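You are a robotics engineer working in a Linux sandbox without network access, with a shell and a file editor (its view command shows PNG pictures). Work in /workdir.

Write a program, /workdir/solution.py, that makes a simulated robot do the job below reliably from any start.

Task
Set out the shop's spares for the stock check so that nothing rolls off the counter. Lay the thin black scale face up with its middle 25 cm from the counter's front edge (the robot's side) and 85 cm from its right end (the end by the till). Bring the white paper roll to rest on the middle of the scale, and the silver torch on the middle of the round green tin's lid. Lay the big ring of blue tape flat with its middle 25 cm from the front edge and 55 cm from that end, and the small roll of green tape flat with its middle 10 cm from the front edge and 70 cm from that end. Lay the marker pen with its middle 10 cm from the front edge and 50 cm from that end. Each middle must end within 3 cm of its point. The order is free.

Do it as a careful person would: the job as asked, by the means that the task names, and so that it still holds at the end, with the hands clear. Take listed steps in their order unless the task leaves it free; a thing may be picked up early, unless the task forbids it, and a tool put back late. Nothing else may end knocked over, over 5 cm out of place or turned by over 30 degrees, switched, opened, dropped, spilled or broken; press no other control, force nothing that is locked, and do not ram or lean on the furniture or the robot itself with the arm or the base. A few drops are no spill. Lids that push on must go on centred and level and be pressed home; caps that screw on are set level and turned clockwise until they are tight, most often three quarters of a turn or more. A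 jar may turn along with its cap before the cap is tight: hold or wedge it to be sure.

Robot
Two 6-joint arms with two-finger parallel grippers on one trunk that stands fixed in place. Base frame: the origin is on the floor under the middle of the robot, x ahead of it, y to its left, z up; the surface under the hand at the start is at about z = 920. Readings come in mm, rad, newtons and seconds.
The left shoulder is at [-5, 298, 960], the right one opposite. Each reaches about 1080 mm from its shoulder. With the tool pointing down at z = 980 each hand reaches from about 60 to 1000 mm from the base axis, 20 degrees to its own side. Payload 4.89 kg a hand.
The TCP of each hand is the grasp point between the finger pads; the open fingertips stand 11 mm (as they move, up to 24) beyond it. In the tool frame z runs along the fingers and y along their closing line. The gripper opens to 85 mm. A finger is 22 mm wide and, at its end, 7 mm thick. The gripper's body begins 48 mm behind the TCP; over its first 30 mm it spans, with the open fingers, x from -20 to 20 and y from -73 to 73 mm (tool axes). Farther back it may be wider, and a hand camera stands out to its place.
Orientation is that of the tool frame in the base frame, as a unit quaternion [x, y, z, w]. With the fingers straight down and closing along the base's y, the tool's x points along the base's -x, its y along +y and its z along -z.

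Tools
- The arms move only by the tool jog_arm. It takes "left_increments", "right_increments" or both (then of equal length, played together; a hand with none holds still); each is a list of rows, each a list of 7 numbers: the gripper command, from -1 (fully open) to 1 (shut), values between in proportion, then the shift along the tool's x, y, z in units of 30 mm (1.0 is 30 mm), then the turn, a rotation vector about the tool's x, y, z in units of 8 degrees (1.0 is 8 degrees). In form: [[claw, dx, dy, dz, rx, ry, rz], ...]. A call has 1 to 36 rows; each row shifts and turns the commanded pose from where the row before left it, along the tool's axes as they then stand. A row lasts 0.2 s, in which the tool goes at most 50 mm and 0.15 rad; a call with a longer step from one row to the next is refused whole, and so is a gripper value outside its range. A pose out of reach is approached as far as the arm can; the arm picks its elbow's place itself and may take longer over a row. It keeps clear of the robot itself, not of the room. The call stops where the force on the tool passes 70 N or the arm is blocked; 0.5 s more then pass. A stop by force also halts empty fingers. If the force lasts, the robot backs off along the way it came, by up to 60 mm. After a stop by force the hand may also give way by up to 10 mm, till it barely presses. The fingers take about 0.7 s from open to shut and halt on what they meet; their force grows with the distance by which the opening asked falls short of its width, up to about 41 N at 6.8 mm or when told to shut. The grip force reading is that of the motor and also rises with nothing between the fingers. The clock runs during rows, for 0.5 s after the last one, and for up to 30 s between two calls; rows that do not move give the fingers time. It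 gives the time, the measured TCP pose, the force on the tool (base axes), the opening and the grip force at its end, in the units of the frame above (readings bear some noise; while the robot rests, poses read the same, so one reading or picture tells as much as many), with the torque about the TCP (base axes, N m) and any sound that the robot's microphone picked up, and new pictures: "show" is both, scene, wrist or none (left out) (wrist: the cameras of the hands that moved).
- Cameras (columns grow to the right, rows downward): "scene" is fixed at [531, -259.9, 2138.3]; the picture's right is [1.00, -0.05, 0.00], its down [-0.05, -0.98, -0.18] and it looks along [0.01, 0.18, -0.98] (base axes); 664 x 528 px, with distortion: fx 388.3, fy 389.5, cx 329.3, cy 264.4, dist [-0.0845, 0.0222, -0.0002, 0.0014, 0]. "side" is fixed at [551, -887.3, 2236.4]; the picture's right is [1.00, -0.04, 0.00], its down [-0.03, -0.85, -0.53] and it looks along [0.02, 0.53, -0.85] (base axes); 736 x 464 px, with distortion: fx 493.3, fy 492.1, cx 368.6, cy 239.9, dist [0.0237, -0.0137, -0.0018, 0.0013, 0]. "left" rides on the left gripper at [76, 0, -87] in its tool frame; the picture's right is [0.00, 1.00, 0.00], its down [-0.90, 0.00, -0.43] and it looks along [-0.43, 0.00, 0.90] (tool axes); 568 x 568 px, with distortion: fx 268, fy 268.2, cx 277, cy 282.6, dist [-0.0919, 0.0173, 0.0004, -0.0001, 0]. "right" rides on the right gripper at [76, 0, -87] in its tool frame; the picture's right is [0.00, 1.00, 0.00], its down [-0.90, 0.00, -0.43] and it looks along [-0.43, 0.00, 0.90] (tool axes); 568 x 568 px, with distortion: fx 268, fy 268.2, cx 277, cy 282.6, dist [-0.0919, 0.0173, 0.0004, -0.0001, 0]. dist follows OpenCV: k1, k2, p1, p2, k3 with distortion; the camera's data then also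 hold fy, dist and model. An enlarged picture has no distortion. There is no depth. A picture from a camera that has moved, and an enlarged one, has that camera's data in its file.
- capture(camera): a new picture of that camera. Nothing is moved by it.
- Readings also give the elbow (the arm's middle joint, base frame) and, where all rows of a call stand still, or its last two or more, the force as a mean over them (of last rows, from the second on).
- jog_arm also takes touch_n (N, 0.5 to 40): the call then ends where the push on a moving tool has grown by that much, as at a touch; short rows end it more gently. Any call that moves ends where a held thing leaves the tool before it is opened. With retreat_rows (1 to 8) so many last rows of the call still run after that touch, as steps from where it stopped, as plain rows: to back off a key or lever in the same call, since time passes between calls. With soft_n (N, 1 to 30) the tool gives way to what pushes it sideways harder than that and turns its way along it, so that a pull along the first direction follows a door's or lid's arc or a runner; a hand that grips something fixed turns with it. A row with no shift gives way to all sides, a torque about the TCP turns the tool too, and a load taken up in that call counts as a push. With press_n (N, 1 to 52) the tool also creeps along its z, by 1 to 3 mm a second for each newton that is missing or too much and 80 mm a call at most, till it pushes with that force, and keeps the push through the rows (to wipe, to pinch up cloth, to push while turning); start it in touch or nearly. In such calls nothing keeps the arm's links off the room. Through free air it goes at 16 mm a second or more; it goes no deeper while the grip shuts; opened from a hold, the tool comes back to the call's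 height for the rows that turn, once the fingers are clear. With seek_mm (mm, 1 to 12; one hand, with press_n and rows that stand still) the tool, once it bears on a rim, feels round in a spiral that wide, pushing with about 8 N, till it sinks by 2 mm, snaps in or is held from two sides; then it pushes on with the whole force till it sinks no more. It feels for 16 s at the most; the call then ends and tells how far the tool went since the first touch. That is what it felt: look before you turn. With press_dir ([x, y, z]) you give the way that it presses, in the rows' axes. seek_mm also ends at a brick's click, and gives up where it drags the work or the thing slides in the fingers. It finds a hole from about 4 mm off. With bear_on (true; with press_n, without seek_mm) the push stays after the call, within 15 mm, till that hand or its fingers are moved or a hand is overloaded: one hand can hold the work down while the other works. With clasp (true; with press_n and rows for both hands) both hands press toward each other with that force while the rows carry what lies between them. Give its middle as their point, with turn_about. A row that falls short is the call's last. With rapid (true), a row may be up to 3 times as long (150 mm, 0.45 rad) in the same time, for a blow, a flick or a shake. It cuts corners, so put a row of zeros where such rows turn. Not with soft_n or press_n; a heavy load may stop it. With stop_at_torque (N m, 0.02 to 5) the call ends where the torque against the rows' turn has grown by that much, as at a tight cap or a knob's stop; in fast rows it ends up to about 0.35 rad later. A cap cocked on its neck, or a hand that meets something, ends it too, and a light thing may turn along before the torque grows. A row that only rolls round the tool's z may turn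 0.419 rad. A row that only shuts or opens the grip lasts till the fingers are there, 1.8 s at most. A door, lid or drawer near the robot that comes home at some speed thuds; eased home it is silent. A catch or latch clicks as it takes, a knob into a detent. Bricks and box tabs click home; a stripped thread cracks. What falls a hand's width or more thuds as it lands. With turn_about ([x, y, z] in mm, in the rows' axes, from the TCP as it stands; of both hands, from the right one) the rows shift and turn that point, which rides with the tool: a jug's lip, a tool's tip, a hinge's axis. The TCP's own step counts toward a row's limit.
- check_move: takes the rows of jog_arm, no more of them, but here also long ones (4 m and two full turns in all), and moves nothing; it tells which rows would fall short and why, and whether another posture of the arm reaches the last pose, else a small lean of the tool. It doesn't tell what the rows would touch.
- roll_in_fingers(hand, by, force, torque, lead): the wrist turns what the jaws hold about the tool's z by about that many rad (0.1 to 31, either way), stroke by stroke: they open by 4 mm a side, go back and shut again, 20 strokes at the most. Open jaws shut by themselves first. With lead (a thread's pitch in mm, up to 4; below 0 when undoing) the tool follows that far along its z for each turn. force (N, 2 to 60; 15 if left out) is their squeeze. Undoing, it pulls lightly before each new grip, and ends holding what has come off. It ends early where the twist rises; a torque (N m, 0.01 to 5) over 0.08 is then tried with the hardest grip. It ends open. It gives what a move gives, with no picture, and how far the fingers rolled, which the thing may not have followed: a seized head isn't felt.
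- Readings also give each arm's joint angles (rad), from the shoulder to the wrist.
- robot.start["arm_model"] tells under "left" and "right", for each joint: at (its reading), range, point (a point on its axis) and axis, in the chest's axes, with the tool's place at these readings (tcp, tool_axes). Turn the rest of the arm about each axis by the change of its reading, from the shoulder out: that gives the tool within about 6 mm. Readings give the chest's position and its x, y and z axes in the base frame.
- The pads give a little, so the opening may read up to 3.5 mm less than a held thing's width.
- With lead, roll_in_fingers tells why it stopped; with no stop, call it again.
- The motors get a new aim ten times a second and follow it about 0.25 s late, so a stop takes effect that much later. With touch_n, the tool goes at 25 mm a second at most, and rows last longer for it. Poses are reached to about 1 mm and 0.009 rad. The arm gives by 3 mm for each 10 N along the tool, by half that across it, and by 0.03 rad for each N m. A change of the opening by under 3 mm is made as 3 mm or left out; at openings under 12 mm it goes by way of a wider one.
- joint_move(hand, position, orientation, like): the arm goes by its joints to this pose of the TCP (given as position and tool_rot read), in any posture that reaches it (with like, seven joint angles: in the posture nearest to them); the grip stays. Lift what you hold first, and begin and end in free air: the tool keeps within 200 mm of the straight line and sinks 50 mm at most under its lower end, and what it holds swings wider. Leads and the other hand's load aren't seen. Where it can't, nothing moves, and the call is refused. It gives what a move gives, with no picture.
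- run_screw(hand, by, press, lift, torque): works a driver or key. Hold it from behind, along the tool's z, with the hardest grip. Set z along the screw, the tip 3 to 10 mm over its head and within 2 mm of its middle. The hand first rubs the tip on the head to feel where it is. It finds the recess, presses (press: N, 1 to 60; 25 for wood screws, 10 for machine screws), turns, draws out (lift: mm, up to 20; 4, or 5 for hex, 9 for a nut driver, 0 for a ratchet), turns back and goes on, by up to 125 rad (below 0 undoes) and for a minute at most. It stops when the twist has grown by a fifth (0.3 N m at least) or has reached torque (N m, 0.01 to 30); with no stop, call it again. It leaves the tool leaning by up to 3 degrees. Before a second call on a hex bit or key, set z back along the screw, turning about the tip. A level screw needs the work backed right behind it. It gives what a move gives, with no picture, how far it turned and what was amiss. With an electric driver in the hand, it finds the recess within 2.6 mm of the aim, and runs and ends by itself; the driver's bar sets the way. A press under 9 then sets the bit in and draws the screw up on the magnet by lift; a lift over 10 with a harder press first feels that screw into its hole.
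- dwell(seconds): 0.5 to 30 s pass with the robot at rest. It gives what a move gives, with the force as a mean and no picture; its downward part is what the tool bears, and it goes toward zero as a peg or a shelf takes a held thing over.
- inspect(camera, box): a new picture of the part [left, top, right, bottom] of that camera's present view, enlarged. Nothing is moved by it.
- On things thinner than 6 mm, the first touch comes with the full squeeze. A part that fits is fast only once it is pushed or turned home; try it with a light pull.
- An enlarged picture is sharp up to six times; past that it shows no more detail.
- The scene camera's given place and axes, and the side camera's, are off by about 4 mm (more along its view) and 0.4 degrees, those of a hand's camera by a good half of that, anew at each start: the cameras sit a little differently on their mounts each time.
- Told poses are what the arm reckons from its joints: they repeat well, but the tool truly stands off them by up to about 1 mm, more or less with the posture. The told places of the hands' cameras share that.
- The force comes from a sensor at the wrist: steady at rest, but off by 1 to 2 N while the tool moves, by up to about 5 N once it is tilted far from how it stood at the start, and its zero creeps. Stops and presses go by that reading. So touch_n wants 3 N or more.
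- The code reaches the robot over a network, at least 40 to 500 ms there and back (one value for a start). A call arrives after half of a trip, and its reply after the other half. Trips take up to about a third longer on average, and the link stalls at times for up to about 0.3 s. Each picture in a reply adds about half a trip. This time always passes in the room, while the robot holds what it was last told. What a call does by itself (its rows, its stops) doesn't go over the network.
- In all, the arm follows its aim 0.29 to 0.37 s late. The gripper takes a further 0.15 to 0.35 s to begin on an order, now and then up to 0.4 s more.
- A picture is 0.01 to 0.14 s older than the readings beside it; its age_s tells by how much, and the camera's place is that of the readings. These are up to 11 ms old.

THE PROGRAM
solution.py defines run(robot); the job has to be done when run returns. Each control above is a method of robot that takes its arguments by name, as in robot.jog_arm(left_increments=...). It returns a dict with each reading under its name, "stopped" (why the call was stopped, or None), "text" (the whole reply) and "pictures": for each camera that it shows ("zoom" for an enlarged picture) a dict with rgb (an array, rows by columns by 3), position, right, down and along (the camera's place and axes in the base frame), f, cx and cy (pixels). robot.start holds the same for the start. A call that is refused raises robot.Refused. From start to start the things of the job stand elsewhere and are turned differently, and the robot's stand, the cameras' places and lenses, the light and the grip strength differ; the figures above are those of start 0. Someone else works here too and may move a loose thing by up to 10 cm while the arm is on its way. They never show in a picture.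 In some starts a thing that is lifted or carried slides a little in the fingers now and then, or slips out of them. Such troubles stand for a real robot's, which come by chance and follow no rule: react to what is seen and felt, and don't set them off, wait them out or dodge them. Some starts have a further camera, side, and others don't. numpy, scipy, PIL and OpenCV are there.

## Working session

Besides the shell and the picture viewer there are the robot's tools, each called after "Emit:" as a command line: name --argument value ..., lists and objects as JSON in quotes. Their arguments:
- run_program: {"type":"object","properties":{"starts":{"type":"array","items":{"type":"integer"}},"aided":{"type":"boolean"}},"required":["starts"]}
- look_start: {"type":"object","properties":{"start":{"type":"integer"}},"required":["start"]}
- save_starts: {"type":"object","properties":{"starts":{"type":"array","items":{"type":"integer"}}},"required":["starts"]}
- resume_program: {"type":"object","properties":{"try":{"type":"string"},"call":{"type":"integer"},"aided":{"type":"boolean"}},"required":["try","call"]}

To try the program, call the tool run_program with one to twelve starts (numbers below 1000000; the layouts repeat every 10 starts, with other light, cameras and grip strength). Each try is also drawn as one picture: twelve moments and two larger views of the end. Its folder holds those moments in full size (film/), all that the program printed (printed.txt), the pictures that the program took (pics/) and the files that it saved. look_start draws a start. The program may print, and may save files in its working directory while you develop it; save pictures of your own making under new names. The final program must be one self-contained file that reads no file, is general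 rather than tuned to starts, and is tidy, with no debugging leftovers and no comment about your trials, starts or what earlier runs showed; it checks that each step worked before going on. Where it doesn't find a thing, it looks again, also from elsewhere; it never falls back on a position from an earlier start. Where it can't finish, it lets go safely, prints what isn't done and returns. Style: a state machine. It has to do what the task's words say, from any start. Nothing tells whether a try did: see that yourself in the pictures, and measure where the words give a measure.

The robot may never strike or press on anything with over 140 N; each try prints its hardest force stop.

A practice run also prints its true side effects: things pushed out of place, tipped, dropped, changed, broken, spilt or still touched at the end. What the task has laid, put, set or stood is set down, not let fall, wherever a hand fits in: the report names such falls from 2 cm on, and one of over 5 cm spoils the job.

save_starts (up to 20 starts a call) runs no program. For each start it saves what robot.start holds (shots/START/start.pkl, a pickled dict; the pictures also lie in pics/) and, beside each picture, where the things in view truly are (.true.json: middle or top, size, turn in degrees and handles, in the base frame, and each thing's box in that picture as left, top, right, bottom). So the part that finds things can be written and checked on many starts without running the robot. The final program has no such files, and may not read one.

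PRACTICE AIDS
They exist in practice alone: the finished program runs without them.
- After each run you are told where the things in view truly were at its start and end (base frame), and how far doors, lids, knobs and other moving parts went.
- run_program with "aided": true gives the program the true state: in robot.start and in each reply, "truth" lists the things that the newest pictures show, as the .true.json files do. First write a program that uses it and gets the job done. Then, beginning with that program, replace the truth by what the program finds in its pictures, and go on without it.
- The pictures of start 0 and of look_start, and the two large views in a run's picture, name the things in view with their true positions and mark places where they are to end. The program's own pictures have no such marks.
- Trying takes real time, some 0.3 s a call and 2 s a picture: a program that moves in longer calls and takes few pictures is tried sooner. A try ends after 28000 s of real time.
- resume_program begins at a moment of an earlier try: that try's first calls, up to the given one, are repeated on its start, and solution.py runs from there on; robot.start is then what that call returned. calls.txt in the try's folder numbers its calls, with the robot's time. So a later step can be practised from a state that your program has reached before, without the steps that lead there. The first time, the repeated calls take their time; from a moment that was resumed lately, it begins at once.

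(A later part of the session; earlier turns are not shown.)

View /workdir/my/scenes0.png

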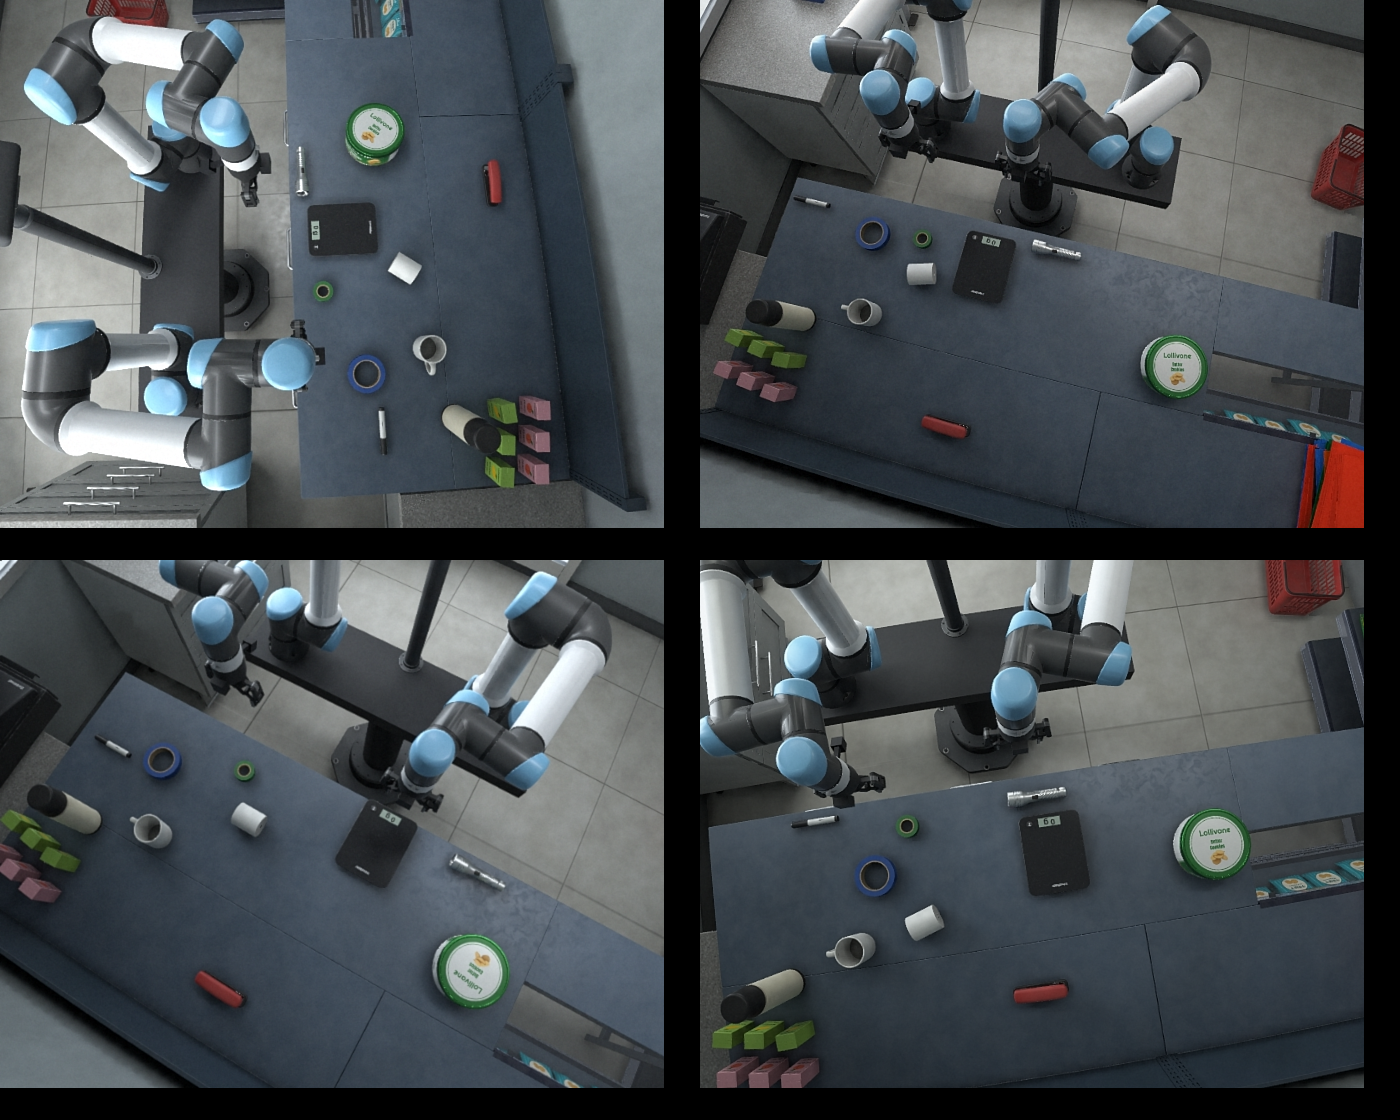

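View /workdir/my/scenes1.png

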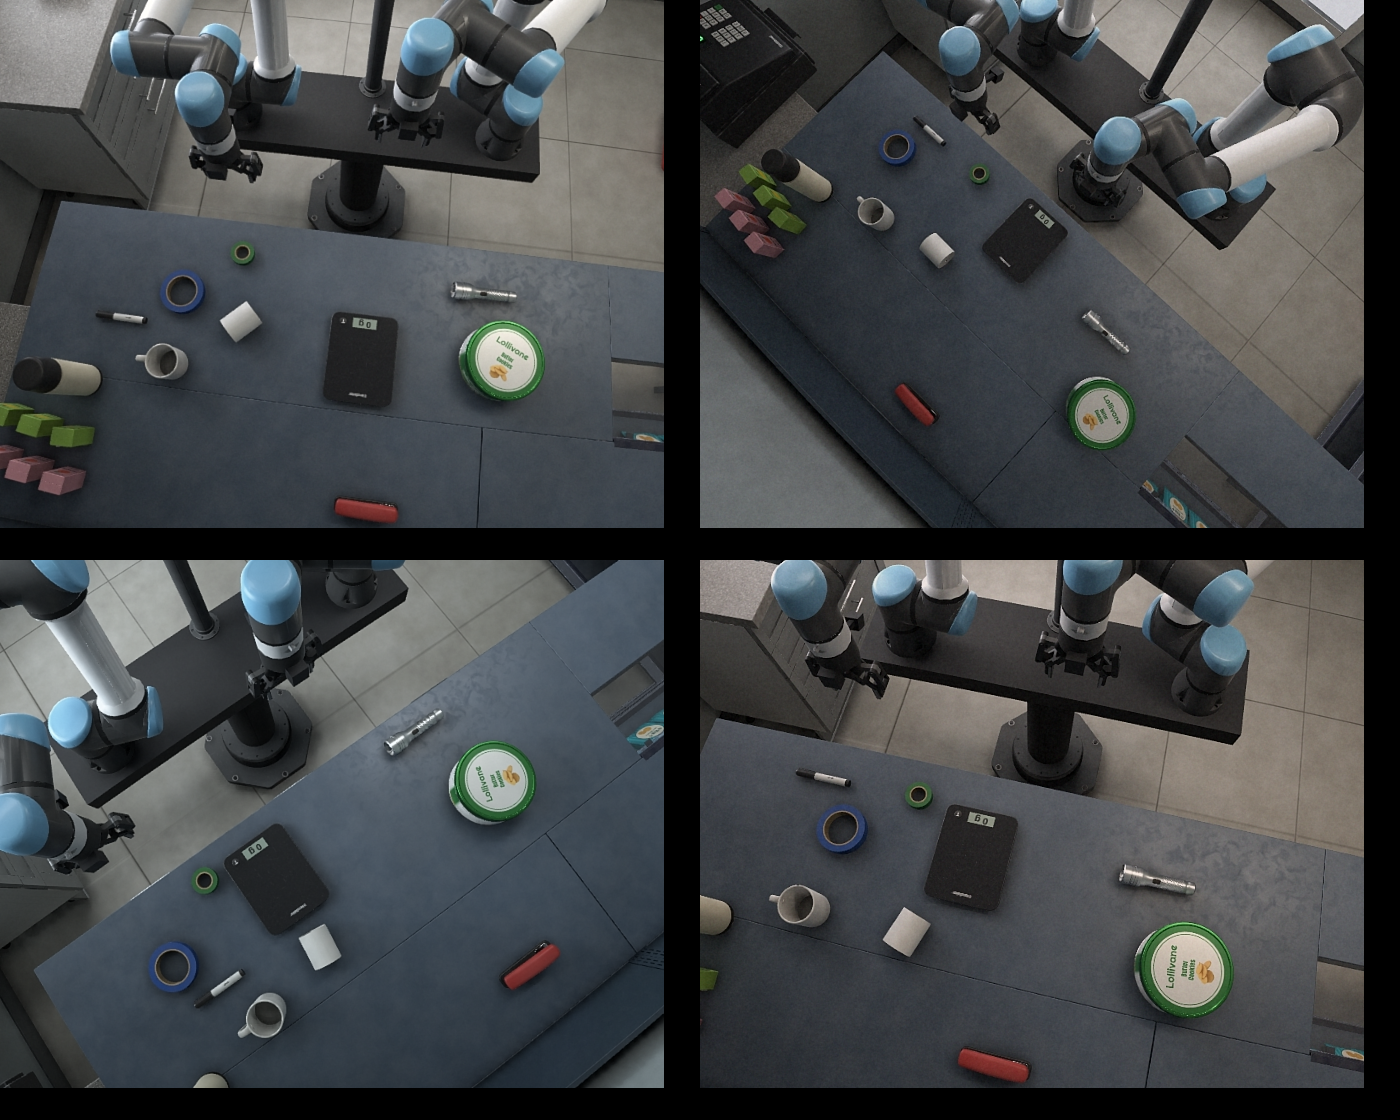

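View /workdir/my/scenes2.png

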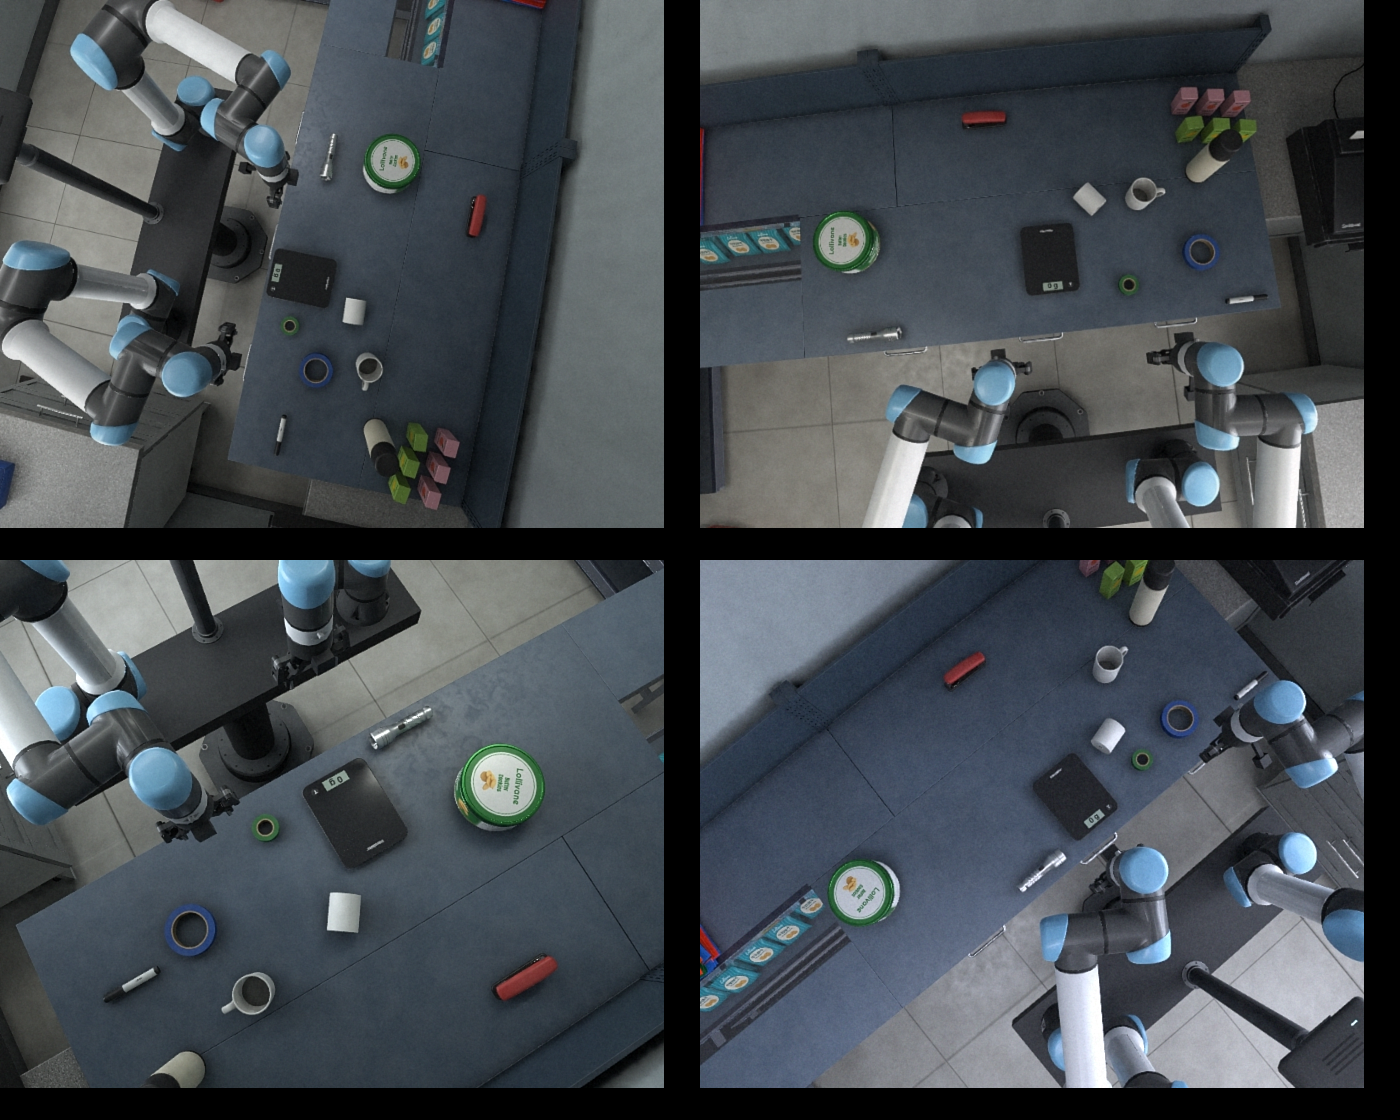

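```bash
cd /workdir; cat > lib0.py <<'E'
import numpy as np, cv2, pickle, math
from scipy.spatial.transform import Rotation as Rot
def down(yaw=0.0):
    return Rot.from_euler('z',yaw).as_matrix()@np.diag([-1.0,1,-1])
def project(c,P):
    P=np.asarray(P,float)-c['position']
    z=P@c['along']; x=P@c['right']/z; y=P@c['down']/z
    d=c.get('dist')
    if d is not None:
        k1,k2,p1,p2,k3=d; r2=x*x+y*y; g=1+k1*r2+k2*r2*r2+k3*r2**3
        x,y=x*g+2*p1*x*y+p2*(r2+2*x*x), y*g+p1*(r2+2*y*y)+2*p2*x*y
    return np.stack([c['f']*x+c['cx'],c.get('fy',c['f'])*y+c['cy']],-1)
class R:
    def __init__(s,robot):
        s.r=robot; s.last=robot.start; s.claw={'left':-1,'right':-1}
    def pose(s,h):
        return np.array(s.last[h+'_position'],float),Rot.from_quat(s.last[h+'_tool_rot']).as_matrix()
    def rows(s,h,p,Rm,step=45,turn=0.13,start=None):
        p0,R0=start or s.pose(h)
        p=np.array(p,float)
        rv=Rot.from_matrix(R0.T@Rm).as_rotvec()
        n=max(1,int(math.ceil(max(np.linalg.norm(p-p0)/step,np.linalg.norm(rv)/turn))))
        out=[]
        for i in range(n):
            Ri=R0@Rot.from_rotvec(rv*i/n).as_matrix()
            out.append([s.claw[h],*(Ri.T@(p-p0)/n/30),*(rv/n/math.radians(8))])
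        return [[float(v) for v in r] for r in out]
    def jog(s,h,rows,**k):
        for i in range(0,len(rows),36):
            s.last=s.r.jog_arm(**{h+'_increments':rows[i:i+36]},**k)
            if s.last['stopped']: print('stopped',s.last['stopped']); break
        return s.last
    def move(s,h,p,Rm,step=45,turn=0.13,**k):
        r=s.jog(h,s.rows(h,p,Rm,step,turn),**k)
        print(h,'->',np.round(p,1),'at',r[h+'_position'],'F',r[h+'_ft_force'],'w',r[h+'_width'],'t',r['t'])
        return r
    def grip(s,h,c,n=1,**k):
        s.claw[h]=c
        r=s.jog(h,[[c,0,0,0,0,0,0]]*n,**k)
        print(h,'grip',c,'w',r[h+'_width'],'gf',r[h+'_gripper_force'],'F',r[h+'_ft_force'],'t',r['t'])
        return r
E
cat > solution.py <<'E'
import sys; sys.path.insert(0,'/workdir')
from lib0 import *
def run(robot):
    T={t['name']:t for t in robot.start['truth']} if isinstance(robot.start['truth'],list) else robot.start['truth']
    print(type(robot.start['truth']), list(T))
    r=R(robot)
    sc=robot.start['pictures']['scene']
    for n in ['torch','kitchen scale','tin of butter cookies','till roll','marker pen','masking tape','insulating tape']:
        u,v=project(sc,T[n]['centre'])
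        o=robot.inspect(camera='scene',box=[int(u-50),int(v-50),int(u+50),int(v+50)])
        z=o['pictures']['zoom']
        print(n,{k:(v if k!='rgb' else v.shape) for k,v in z.items()})
    print(o['text'], list(o))
    for h,n in [('left','torch'),('left','tin of butter cookies'),('left','kitchen scale'),('right','till roll'),('right','insulating tape'),('right','masking tape'),('right','marker pen')]:
        c=T[n]['centre']
        if n=='till roll': r.move('left',[450,350,1250],down())
        o=r.move(h,[c[0]+40,c[1],c[2]+170],down(),show='wrist')
    print(o['text'])
E
```

```text
(no output)
```

Emit:
run_program --starts '[0]' --aided true

```text
start 0: the program ran to its end; ended at 19 s after 15 calls; force stops 0; side effects: none; picture: runs/002_start0/film.png
truly, at the start (base frame, mm): kitchen scale middle [596.0, 65.0, 929.0], turned -90.0 degrees; packing counter top [840.0, 25.0, 920.0], turned -90.0 degrees; till roll middle [781.0, -73.0, 953.0], turned 145.0 degrees; torch middle [473.0, 270.0, 942.0], turned -90.0 degrees; tin of butter cookies middle [718.0, 376.0, 959.0], turned -41.0 degrees; masking tape middle [643.0, -385.0, 932.0], turned -121.0 degrees; insulating tape middle [525.0, -130.0, 929.0], turned 166.0 degrees; marker pen middle [681.0, -556.0, 929.0], turned -90.0 degrees; kitchen scale tare button middle [510.0, 10.0, 939.0], slid to -0.0 (shut 0.0, open 2.0)
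truly, at the end (base frame, mm): kitchen scale middle [596.0, 65.0, 929.0], turned -90.0 degrees; packing counter top [840.0, 25.0, 920.0], turned -90.0 degrees; till roll middle [781.0, -73.0, 953.0], turned 145.0 degrees; torch middle [473.0, 270.0, 942.0], turned -90.0 degrees; tin of butter cookies middle [718.0, 376.0, 959.0], turned -41.0 degrees; masking tape middle [643.0, -385.0, 932.0], turned -121.0 degrees; insulating tape middle [525.0, -130.0, 929.0], turned 166.0 degrees; marker pen middle [681.0, -556.0, 929.0], turned -90.0 degrees; flask cup middle [900.0, -530.0, 1152.0], turned -70.0 degrees; vacuum flask middle [900.0, -530.0, 1046.0], turned -70.0 degrees; mug middle [830.0, -338.0, 967.0], turned -90.0 degrees; drink carton middle [1018.0, -595.0, 972.0], turned -96.0 degrees; drink carton middle [1006.0, -680.0, 972.0], turned -98.0 degrees; drink carton middle [1030.0, -510.0, 972.0], turned -87.0 degrees; cleaning drawer middle [542.0, -420.0, 828.0], slid to 0.0 (shut 0.0, open 250.0); drink carton middle [1118.0, -595.0, 972.0], turned -94.0 degrees
truly, parts that move: kitchen scale tare button slides from 0 (shut) to 2 (open) mm: -0 at the start, -0 to -0 on the way, -0 at the end; spares drawer slides from 0 (shut) to 250 (open) mm: 0 at the start, 0 to 0 on the way, 0 at the end; stationery drawer slides from 0 (shut) to 250 (open) mm: 0 at the start, 0 to 0 on the way, 0 at the end; stapler arm turns from 0 (shut) to 9 (open) degrees: -0 at the start, -0 to -0 on the way, -0 at the end; cleaning drawer slides from 0 (shut) to 250 (open) mm: 0 at the start, 0 to 0 on the way, 0 at the end
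.9843]), 'f': 2020.6, 'cx': -70.2, 'cy': 242.8, 'age_s': 0.063, 'rgb': (524, 664, 3)}
marker pen {'position': array([ 531. , -259.9, 2138.3]), 'right': array([ 0.9985, -0.0541,  0.    ]), 'down': array([-0.0533, -0.9829, -0.1764]), 'along': array([ 0.0095,  0.1761, -0.9843]), 'f': 1926.9, 'cx': 53.2, 'cy': -581.3, 'age_s': 0.09, 'rgb': (524, 664, 3)}
masking tape {'position': array([ 531. , -259.9, 2138.3]), 'right': array([ 0.9985, -0.0541,  0.    ]), 'down': array([-0.0533, -0.9829, -0.1764]), 'along': array([ 0.0095,  0.1761, -0.9843]), 'f': 1986.1, 'cx': 130.9, 'cy': -299.6, 'age_s': 0.076, 'rgb': (524, 664, 3)}
insulating tape {'position': array([ 531. , -259.9, 2138.3]), 'right': array([ 0.9985, -0.0541,  0.    ]), 'down': array([-0.0533, -0.9829, -0.1764]), 'along': array([ 0.0095,  0.1761, -0.9843]), 'f': 2031.2, 'cx': 354.7, 'cy': 122.0, 'age_s': 0.073, 'rgb': (524, 664, 3)}
5.23 times; it has an f, cx and cy of its own ['stopped', 'text', '5.23 times; it has an f, cx and cy of its own', 'truth', 'pictures']
left -> [ 513.  270. 1112.] at [512.2, 270.4, 1111.8] F [-0.2, -0.6, 0.2] w 85.1 t 3.0
left -> [ 758.  376. 1129.] at [758.6, 375.9, 1130.2] F [-0.6, 0.2, -0.1] w 85.1 t 5.0
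left -> [ 636.   65. 1099.] at [636.3, 64.4, 1099.2] F [0.2, 0.2, 0.2] w 85.1 t 7.4
left -> [ 450  350 1250] at [449.7, 350.5, 1249.2] F [-0.2, -0.6, 0.0] w 85.1 t 10.0
right -> [ 821.  -73. 1123.] at [806.2, -82.8, 1127.6] F [-0.4, 0.1, -0.3] w 85.1 t 12.8
right -> [ 565. -130. 1099.] at [564.5, -130.1, 1099.5] F [-0.4, -0.5, -0.4] w 85.1 t 15.1
right -> [ 683. -385. 1102.] at [683.6, -385.7, 1101.7] F [-1.1, 0.4, 0.2] w 85.1 t 17.2
right -> [ 721. -556. 1099.] at [721.2, -555.5, 1099.8] F [-0.4, 0.2, -0.1] w 85.1 t 18.9
t: 18.9
left_position: [450.2, 350.2, 1249.5]
left_tool_rot: [0.0, 1.0, -0.001, 0.001]
left_ft_force: [0.1, 0.1, 0.0]
left_torque: [-0.03, 0.0, 0.0]
left_width: 85.1
left_gripper_force: 0.2
left_joint angles: [-0.169, -0.241, 0.0, 1.503, 1.264, 1.569, -0.169]
left_elbow: [-37.9, 396.0, 1372.8]
right_position: [721.2, -555.5, 1099.8]
right_tool_rot: [0.0, 1.0, 0.0, -0.001]
right_ft_force: [-0.4, 0.2, -0.1]
right_torque: [-0.06, -0.05, -0.01]
right_width: 85.1
right_gripper_force: 0.1
right_joint angles: [-0.401, 0.412, 0.0, 1.176, 1.588, 1.573, -0.401]
right_elbow: [219.9, -479.9, 1349.1]
right joints allow a turn about the tool's z of: [3.316, -2.618]
chest position: [0.0, 0.1, 959.9]
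chest axes: [[1.0, -0.0001, 0.0], [0.0001, 1.0, 0.0], [0.0, 0.0, 1.0]]
```

```bash
cd /workdir; ls -R runs/002_start0; cat runs/002_start0/calls.txt; head -c 1500 runs/002_start0/printed.txt
cat > mont.py <<'E'
import sys
from PIL import Image
out=sys.argv[1]; cols=int(sys.argv[2]); sc=float(sys.argv[3]); fs=sys.argv[4:]
ims=[Image.open(f).convert('RGB') for f in fs]
ims=[i.resize((int(i.width*sc),int(i.height*sc)),Image.LANCZOS) for i in ims]
w=max(i.width for i in ims); h=max(i.height for i in ims)
W=Image.new('RGB',(w*cols,h*((len(ims)+cols-1)//cols)))
for k,i in enumerate(ims): W.paste(i,((k%cols)*w,(k//cols)*h))
W.save(out)
E
python3 mont.py my/a.png 3 0.8 runs/002_start0/pics/*zoom*.png; python3 mont.py my/b.png 3 0.9 $(ls runs/002_start0/pics/*{left,right}.png | grep -v 000_)
```

```text
runs/002_start0:
calls.txt
film
film.png
pics
printed.txt
solution.py

runs/002_start0/film:
00_0s.png
01_0s.png
02_7s.png
03_7s.png
04_7s.png
05_13s.png
06_13s.png
07_19s.png
08_19s.png
09_19s.png
10_19s.png
11_19s.png

runs/002_start0/pics:
000_left.json
000_left.png
000_right.json
000_right.png
000_scene.json
000_scene.png
000_side.json
000_side.png
001_zoom.json
001_zoom.png
002_zoom.json
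002_zoom.png
003_zoom.json
003_zoom.png
004_zoom.json
004_zoom.png
005_zoom.json
005_zoom.png
006_zoom.json
006_zoom.png
007_zoom.json
007_zoom.png
008_left.json
008_left.png
009_left.json
009_left.png
010_left.json
010_left.png
013_right.json
013_right.png
015_right.json
015_right.png
016_right.json
016_right.png
017_right.json
017_right.png
1 0.1 s inspect
2 0.3 s inspect
3 0.5 s inspect
4 0.6 s inspect
5 0.8 s inspect
6 0.9 s inspect
7 1.0 s inspect
8 3.0 s jog_arm
9 5.0 s jog_arm
10 7.4 s jog_arm
11 10.0 s jog_arm
12 12.8 s jog_arm
13 15.1 s jog_arm
14 17.2 s jog_arm
15 18.9 s jog_arm
<class 'list'> ['kitchen scale', 'packing counter', 'till roll', 'torch', 'tin of butter cookies', 'masking tape', 'insulating tape', 'marker pen', 'kitchen scale tare button']
torch {'position': array([ 531. , -259.9, 2138.3]), 'right': array([ 0.9985, -0.0541,  0.    ]), 'down': array([-0.0533, -0.9829, -0.1764]), 'along': array([ 0.0095,  0.1761, -0.9843]), 'f': 1996.3, 'cx': 469.9, 'cy': 751.3, 'age_s': 0.084, 'rgb': (524, 664, 3)}
kitchen scale {'position': array([ 531. , -259.9, 2138.3]), 'right': array([ 0.9985, -0.0541,  0.    ]), 'down': array([-0.0533, -0.9829, -0.1764]), 'along': array([ 0.0095,  0.1761, -0.9843]), 'f': 2029.4, 'cx': 254.7, 'cy': 442.1, 'age_s': 0.081, 'rgb': (524, 664, 3)}
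tin of butter cookies {'position': array([ 531. , -259.9, 2138.3]), 'right': array([ 0.9985, -0.0541,  0.    ]), 'down': array([-0.0533, -0.9829, -0.1764]), 'along': array([ 0.0095,  0.1761, -0.9843]), 'f': 1969.3, 'cx': 95.6, 'cy': 926.4, 'age_s': 0.09, 'rgb': (524, 664, 3)}
till roll {'position': array([ 531. , -259.9, 2138.3]), 'right': array([ 0.9985, -0.0541,  0.    ]), 'down': array([-0.0533, -0.9829, -0.1764]), 'along': array([ 0.0095,  0.1761, -0.9843]), 'f': 2020.6, 'cx': -70.2, 'cy': 242.8, 'age_s': 0.063, 'rgb': (524, 664, 3)}
marker pen {'position': array([ 531. , -259.9, 2138.3]), 'right': array([ 0.9985, -0.0541,  0.    ]), 'down': array([-0.0533, -0.9829, -0.1764]), 'along': array([ 0.0095,  0.1761, -0.9843]), 'f': 1926.9, 'cx': 53.2, 'cy': -581.3, 'age_s': 0.09, 
```

View /workdir/my/a.png

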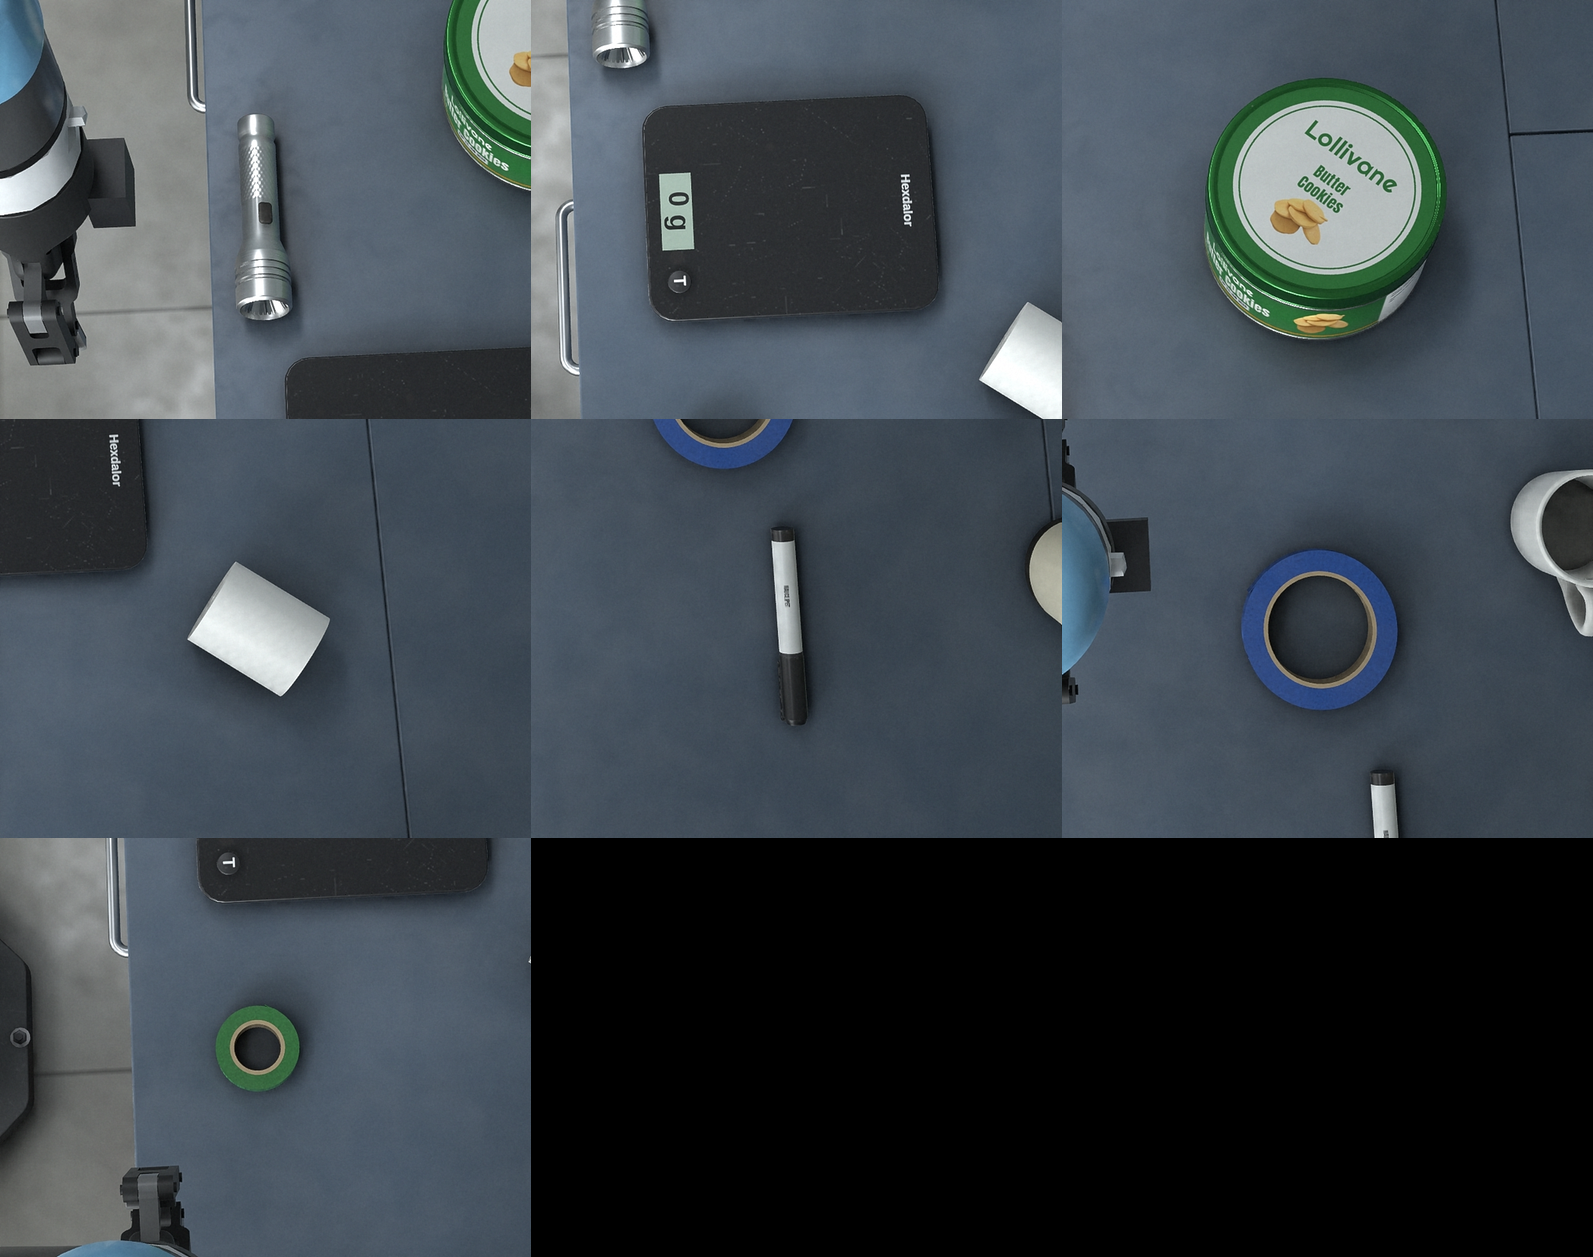

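View /workdir/my/b.png

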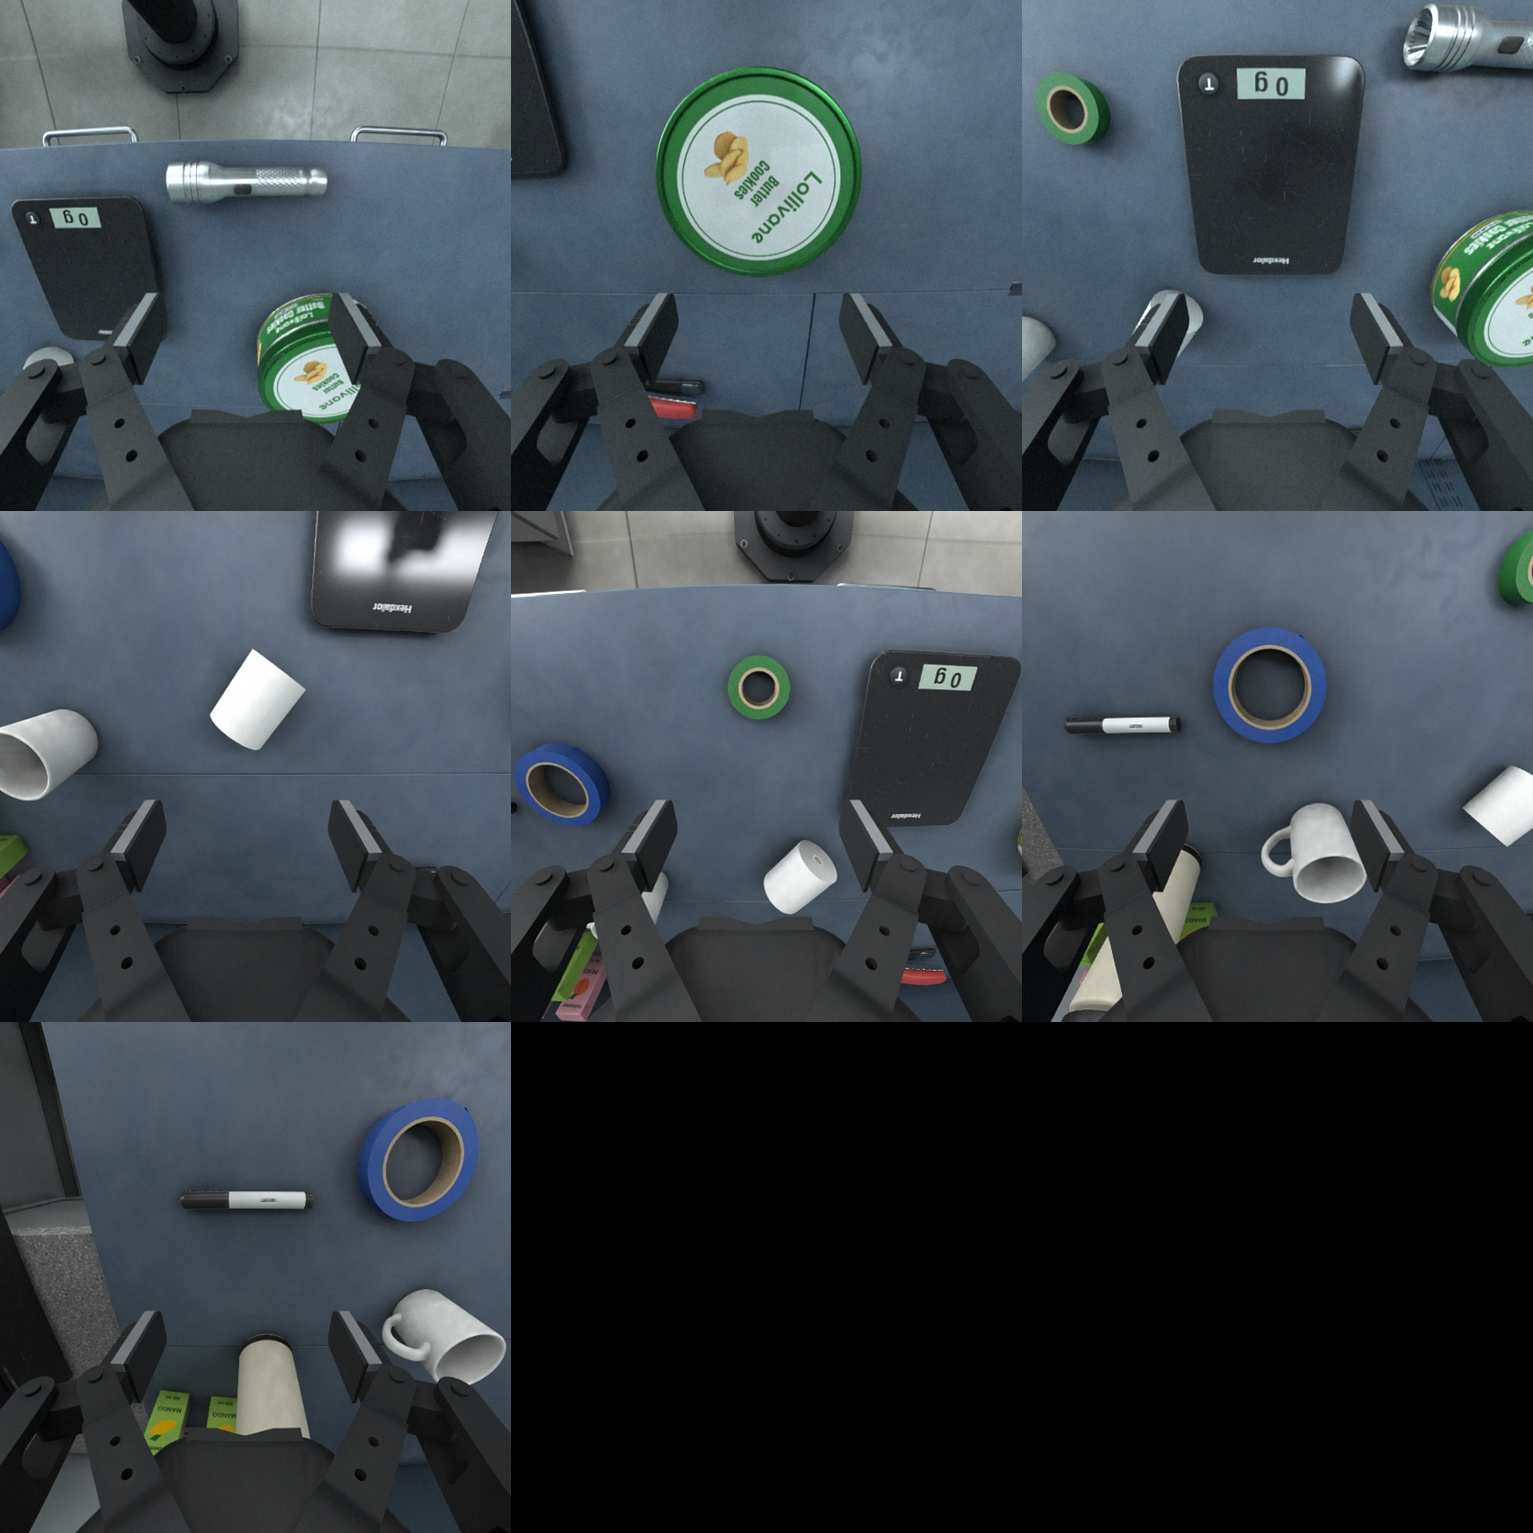

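```bash
cd /workdir; cat >> lib0.py <<'E'
def tilt(yaw,az,ang):
    """tool down with yaw, then leaned so that the fingers point toward azimuth az by ang"""
    ax=np.array([math.sin(az),-math.cos(az),0])
    return Rot.from_rotvec(ax*ang).as_matrix()@down(yaw)
def truth(o,n):
    for t in o.get('truth',[]):
        if t['name']==n: return t
def show(o,n):
    t=truth(o,n)
    print('   truth',n,t and (t['centre'],t['yaw'],t['tilt']),'t',o.get('t'))
E
cat > solution.py <<'E'
import sys,time; sys.path.insert(0,'/workdir')
from lib0 import *
def run(robot):
    T={t['name']:t for t in robot.start['truth']}
    r=R(robot)
    t0=time.time()
    S='kitchen scale'
    c=np.array(T[S]['centre'])
    r.move('right',[400,-450,1250],down())
    # drag test from the top
    r.move('left',[c[0],c[1],1000],down())
    r.move('left',[c[0],c[1],956],down())
    o=r.move('left',[c[0],c[1],940],down(),step=1.5,touch_n=4); print(o['text'])
    p,_=r.pose('left')
    o=r.move('left',p+[0,20,0],down(),step=4,press_n=15); show(o,S); print(o['text'])
    p,_=r.pose('left')
    o=r.move('left',p+[0,0,60],down(),show='scene'); show(o,S)
    c=np.array(truth(o,S)['centre'])
    # push along +x
    r.move('left',[c[0]-110-11-12,c[1],1000],down())
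    r.move('left',[c[0]-110-11-12,c[1],936],down(),step=10)
    for k in range(4):
        o=r.move('left',[c[0]-110-11+(680-c[0])*(k+1)/4,c[1],936],down(),step=5); show(o,S)
    o=robot.capture(camera='left'); show(o,S)
    p,_=r.pose('left')
    r.move('left',p+[-10,0,0],down());o=r.move('left',p+[-10,0,100],down(),show='scene'); show(o,S)
    print('real',time.time()-t0)
    # torch
    N='torch'; c=np.array(truth(o,N)['centre']); Rm=down(math.pi/2)
    r.grip('left',-0.3)
    r.move('left',[c[0],c[1],1040],Rm)
    o=r.move('left',[c[0],c[1],943],Rm,step=15,show='wrist'); show(o,N)
    r.grip('left',1,2)
    o=r.move('left',[c[0],c[1],1060],Rm,step=20,show='wrist'); show(o,N)
    g=np.array(T['tin of butter cookies']['centre'])
    o=r.move('left',[g[0],g[1],1060],Rm,step=30); show(o,N)
    o=r.move('left',[g[0],g[1],1027],Rm,step=10); show(o,N)
    o=r.move('left',[g[0],g[1],1010],Rm,step=1,touch_n=3,show='wrist'); show(o,N)
    w=o['left_width']
    o=r.grip('left',1-2*(w+4)/85,3); show(o,N)
    for k in range(3): o=robot.dwell(seconds=1); show(o,N)
    o=r.grip('left',1-2*(w+25)/85,3); show(o,N)
    p,_=r.pose('left')
    o=r.move('left',p+[0,0,80],Rm,step=15,show='wrist'); show(o,N)
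    for k in range(3): o=robot.dwell(seconds=3); show(o,N)
    r.move('left',[400,450,1250],down())
    N='till roll'; o=robot.capture(camera='scene'); t=truth(o,N); c=np.array(t['centre']); Rm=down(math.radians(t['yaw']-180))
    r.move('right',[c[0],c[1],1040],Rm)
    o=r.move('right',[c[0],c[1],955],Rm,step=15,show='wrist'); show(o,N)
    r.grip('right',1,2)
    o=r.move('right',[c[0],c[1],1000],Rm,step=20,show='wrist'); show(o,N)
    g=np.array(truth(robot.capture(camera='scene'),S)['centre'])
    o=r.move('right',[g[0],g[1],1000],Rm,step=30); show(o,N)
    o=r.move('right',[g[0],g[1],979],Rm,step=10); show(o,N)
    o=r.move('right',[g[0],g[1],960],Rm,step=1,touch_n=3,show='wrist'); show(o,N)
    w=o['right_width']
    o=r.grip('right',1-2*(w+5)/85,3); show(o,N)
    for k in range(3): o=robot.dwell(seconds=1); show(o,N)
    o=r.grip('right',-1,3); show(o,N)
    p,_=r.pose('right')
    o=r.move('right',p+[0,0,80],Rm,step=15,show='wrist'); show(o,N)
    for k in range(5): o=robot.dwell(seconds=3); show(o,N)
    print('real',time.time()-t0)
E
```

```text
(no output)
```

Emit:
run_program --starts '[0]' --aided true

```text
start 0: the program ran to its end; ended at 110 s after 53 calls; force stops 0; side effects: none; picture: runs/003_start0/film.png
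truly, at the start (base frame, mm): kitchen scale middle [596.0, 65.0, 929.0], turned -90.0 degrees; packing counter top [840.0, 25.0, 920.0], turned -90.0 degrees; till roll middle [781.0, -73.0, 953.0], turned 145.0 degrees; torch middle [473.0, 270.0, 942.0], turned -90.0 degrees; tin of butter cookies middle [718.0, 376.0, 959.0], turned -41.0 degrees; masking tape middle [643.0, -385.0, 932.0], turned -121.0 degrees; insulating tape middle [525.0, -130.0, 929.0], turned 166.0 degrees; marker pen middle [681.0, -556.0, 929.0], turned -90.0 degrees; kitchen scale tare button middle [510.0, 10.0, 939.0], slid to -0.0 (shut 0.0, open 2.0)
truly, at the end (base frame, mm): kitchen scale middle [680.0, 66.0, 929.0], turned -90.0 degrees; packing counter top [840.0, 25.0, 920.0], turned -90.0 degrees; till roll middle [680.0, 67.0, 971.0], turned 145.0 degrees; torch middle [719.0, 375.0, 1020.0], turned -90.0 degrees; tin of butter cookies middle [718.0, 376.0, 959.0], turned -41.0 degrees; masking tape middle [643.0, -385.0, 932.0], turned -121.0 degrees; insulating tape middle [525.0, -130.0, 929.0], turned 166.0 degrees; marker pen middle [681.0, -556.0, 929.0], turned -90.0 degrees; kitchen scale tare button middle [594.0, 11.0, 939.0], slid to -0.0 (shut 0.0, open 2.0); stationery drawer middle [542.0, 35.0, 828.0], slid to 0.0 (shut 0.0, open 250.0); mug middle [830.0, -338.0, 967.0], turned -90.0 degrees; spares drawer middle [542.0, 490.0, 828.0], slid to 0.0 (shut 0.0, open 250.0); stapler arm middle [1100.0, 195.0, 961.0], turned to -0.0 degrees (shut 0.0, open 9.0)
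truly, parts that move: kitchen scale tare button slides from 0 (shut) to 2 (open) mm: -0 at the start, -0 to -0 on the way, -0 at the end; cleaning drawer slides from 0 (shut) to 250 (open) mm: 0 at the start, 0 to 0 on the way, 0 at the end; stationery drawer slides from 0 (shut) to 250 (open) mm: 0 at the start, 0 to 0 on the way, 0 at the end; spares drawer slides from 0 (shut) to 250 (open) mm: 0 at the start, 0 to 0 on the way, 0 at the end; stapler arm turns from 0 (shut) to 9 (open) degrees: -0 at the start, -0 to -0 on the way, -0 at the end
[719.0, 375.0, 1020.0], -90.0, 0) t 48.0
left grip -0.28470588235294114 w 54.3 gf 0.1 F [0.2, -0.6, 0.3] t 49.8
   truth torch ([719.0, 375.0, 1020.0], -90.0, 0) t 49.8
left -> [ 718.2  375.7 1102. ] at [717.7, 375.2, 1101.9] F [-0.5, -0.3, -0.2] w 54.3 t 51.7
   truth torch ([719.0, 375.0, 1020.0], -90.0, 0) t 51.7
   truth torch ([719.0, 375.0, 1020.0], -90.0, 0) t 55.4
   truth torch ([719.0, 375.0, 1020.0], -90.0, 0) t 59.0
   truth torch ([719.0, 375.0, 1020.0], -90.0, 0) t 62.5
left -> [ 400  450 1250] at [400.2, 449.1, 1251.1] F [-0.4, -0.9, -0.2] w 54.3 t 65.9
right -> [ 781.  -73. 1040.] at [781.1, -73.1, 1040.5] F [0.1, -0.7, 0.3] w 85.1 t 69.5
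right -> [781. -73. 955.] at [781.5, -73.0, 954.7] F [0.1, 0.2, 0.2] w 85.1 t 71.5
   truth till roll ([781.0, -73.0, 953.0], 145.0, 0) t 71.5
right grip 1 w 62.9 gf 40.0 F [0.0, 0.6, 0.4] t 73.9
right -> [ 781.  -73. 1000.] at [781.4, -72.9, 998.6] F [-0.4, 0.3, -1.0] w 62.9 t 75.3
   truth till roll ([781.0, -73.0, 997.0], 145.0, 0) t 75.3
right -> [ 680.   66. 1000.] at [680.5, 66.1, 1000.2] F [0.1, -0.4, -1.2] w 62.9 t 77.5
   truth till roll ([680.0, 66.0, 998.0], 145.0, 1) t 77.5
right -> [680.  66. 979.] at [679.4, 66.3, 978.8] F [-0.2, 0.5, -0.6] w 62.9 t 78.8
   truth till roll ([679.0, 66.0, 977.0], 145.0, 1) t 78.8
stopped stopped in row 10 (right hand): the force on the tool changed by as much as was asked; the commanded pose now lies on the row's line, as far along as the tool got
right -> [680.  66. 960.] at [679.5, 66.3, 973.0] F [-0.4, 0.3, 0.7] w 62.9 t 81.3
   truth till roll ([680.0, 66.0, 971.0], 145.0, 0) t 81.3
right grip -0.5976470588235296 w 68.0 gf 0.0 F [-0.4, 0.4, 0.3] t 82.9
   truth till roll ([680.0, 67.0, 971.0], 145.0, 0) t 82.9
   truth till roll ([680.0, 67.0, 971.0], 145.0, 0) t 84.5
   truth till roll ([680.0, 67.0, 971.0], 145.0, 0) t 86.1
   truth till roll ([680.0, 67.0, 971.0], 145.0, 0) t 87.7
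right grip -1 w 84.7 gf 0.1 F [-0.2, 0.3, 0.6] t 89.4
   truth till roll ([680.0, 67.0, 971.0], 145.0, 0) t 89.4
right -> [ 679.5   66.3 1053. ] at [679.6, 66.1, 1052.9] F [0.3, 0.1, -0.4] w 84.7 t 91.3
   truth till roll ([680.0, 67.0, 971.0], 145.0, 0) t 91.3
   truth till roll ([680.0, 67.0, 971.0], 145.0, 0) t 95.0
   truth till roll ([680.0, 67.0, 971.0], 145.0, 0) t 98.8
   truth till roll ([680.0, 67.0, 971.0], 145.0, 0) t 102.4
   truth till roll ([680.0, 67.0, 971.0], 145.0, 0) t 106.0
   truth till roll ([680.0, 67.0, 971.0], 145.0, 0) t 109.6
real 149.6773500442505
```

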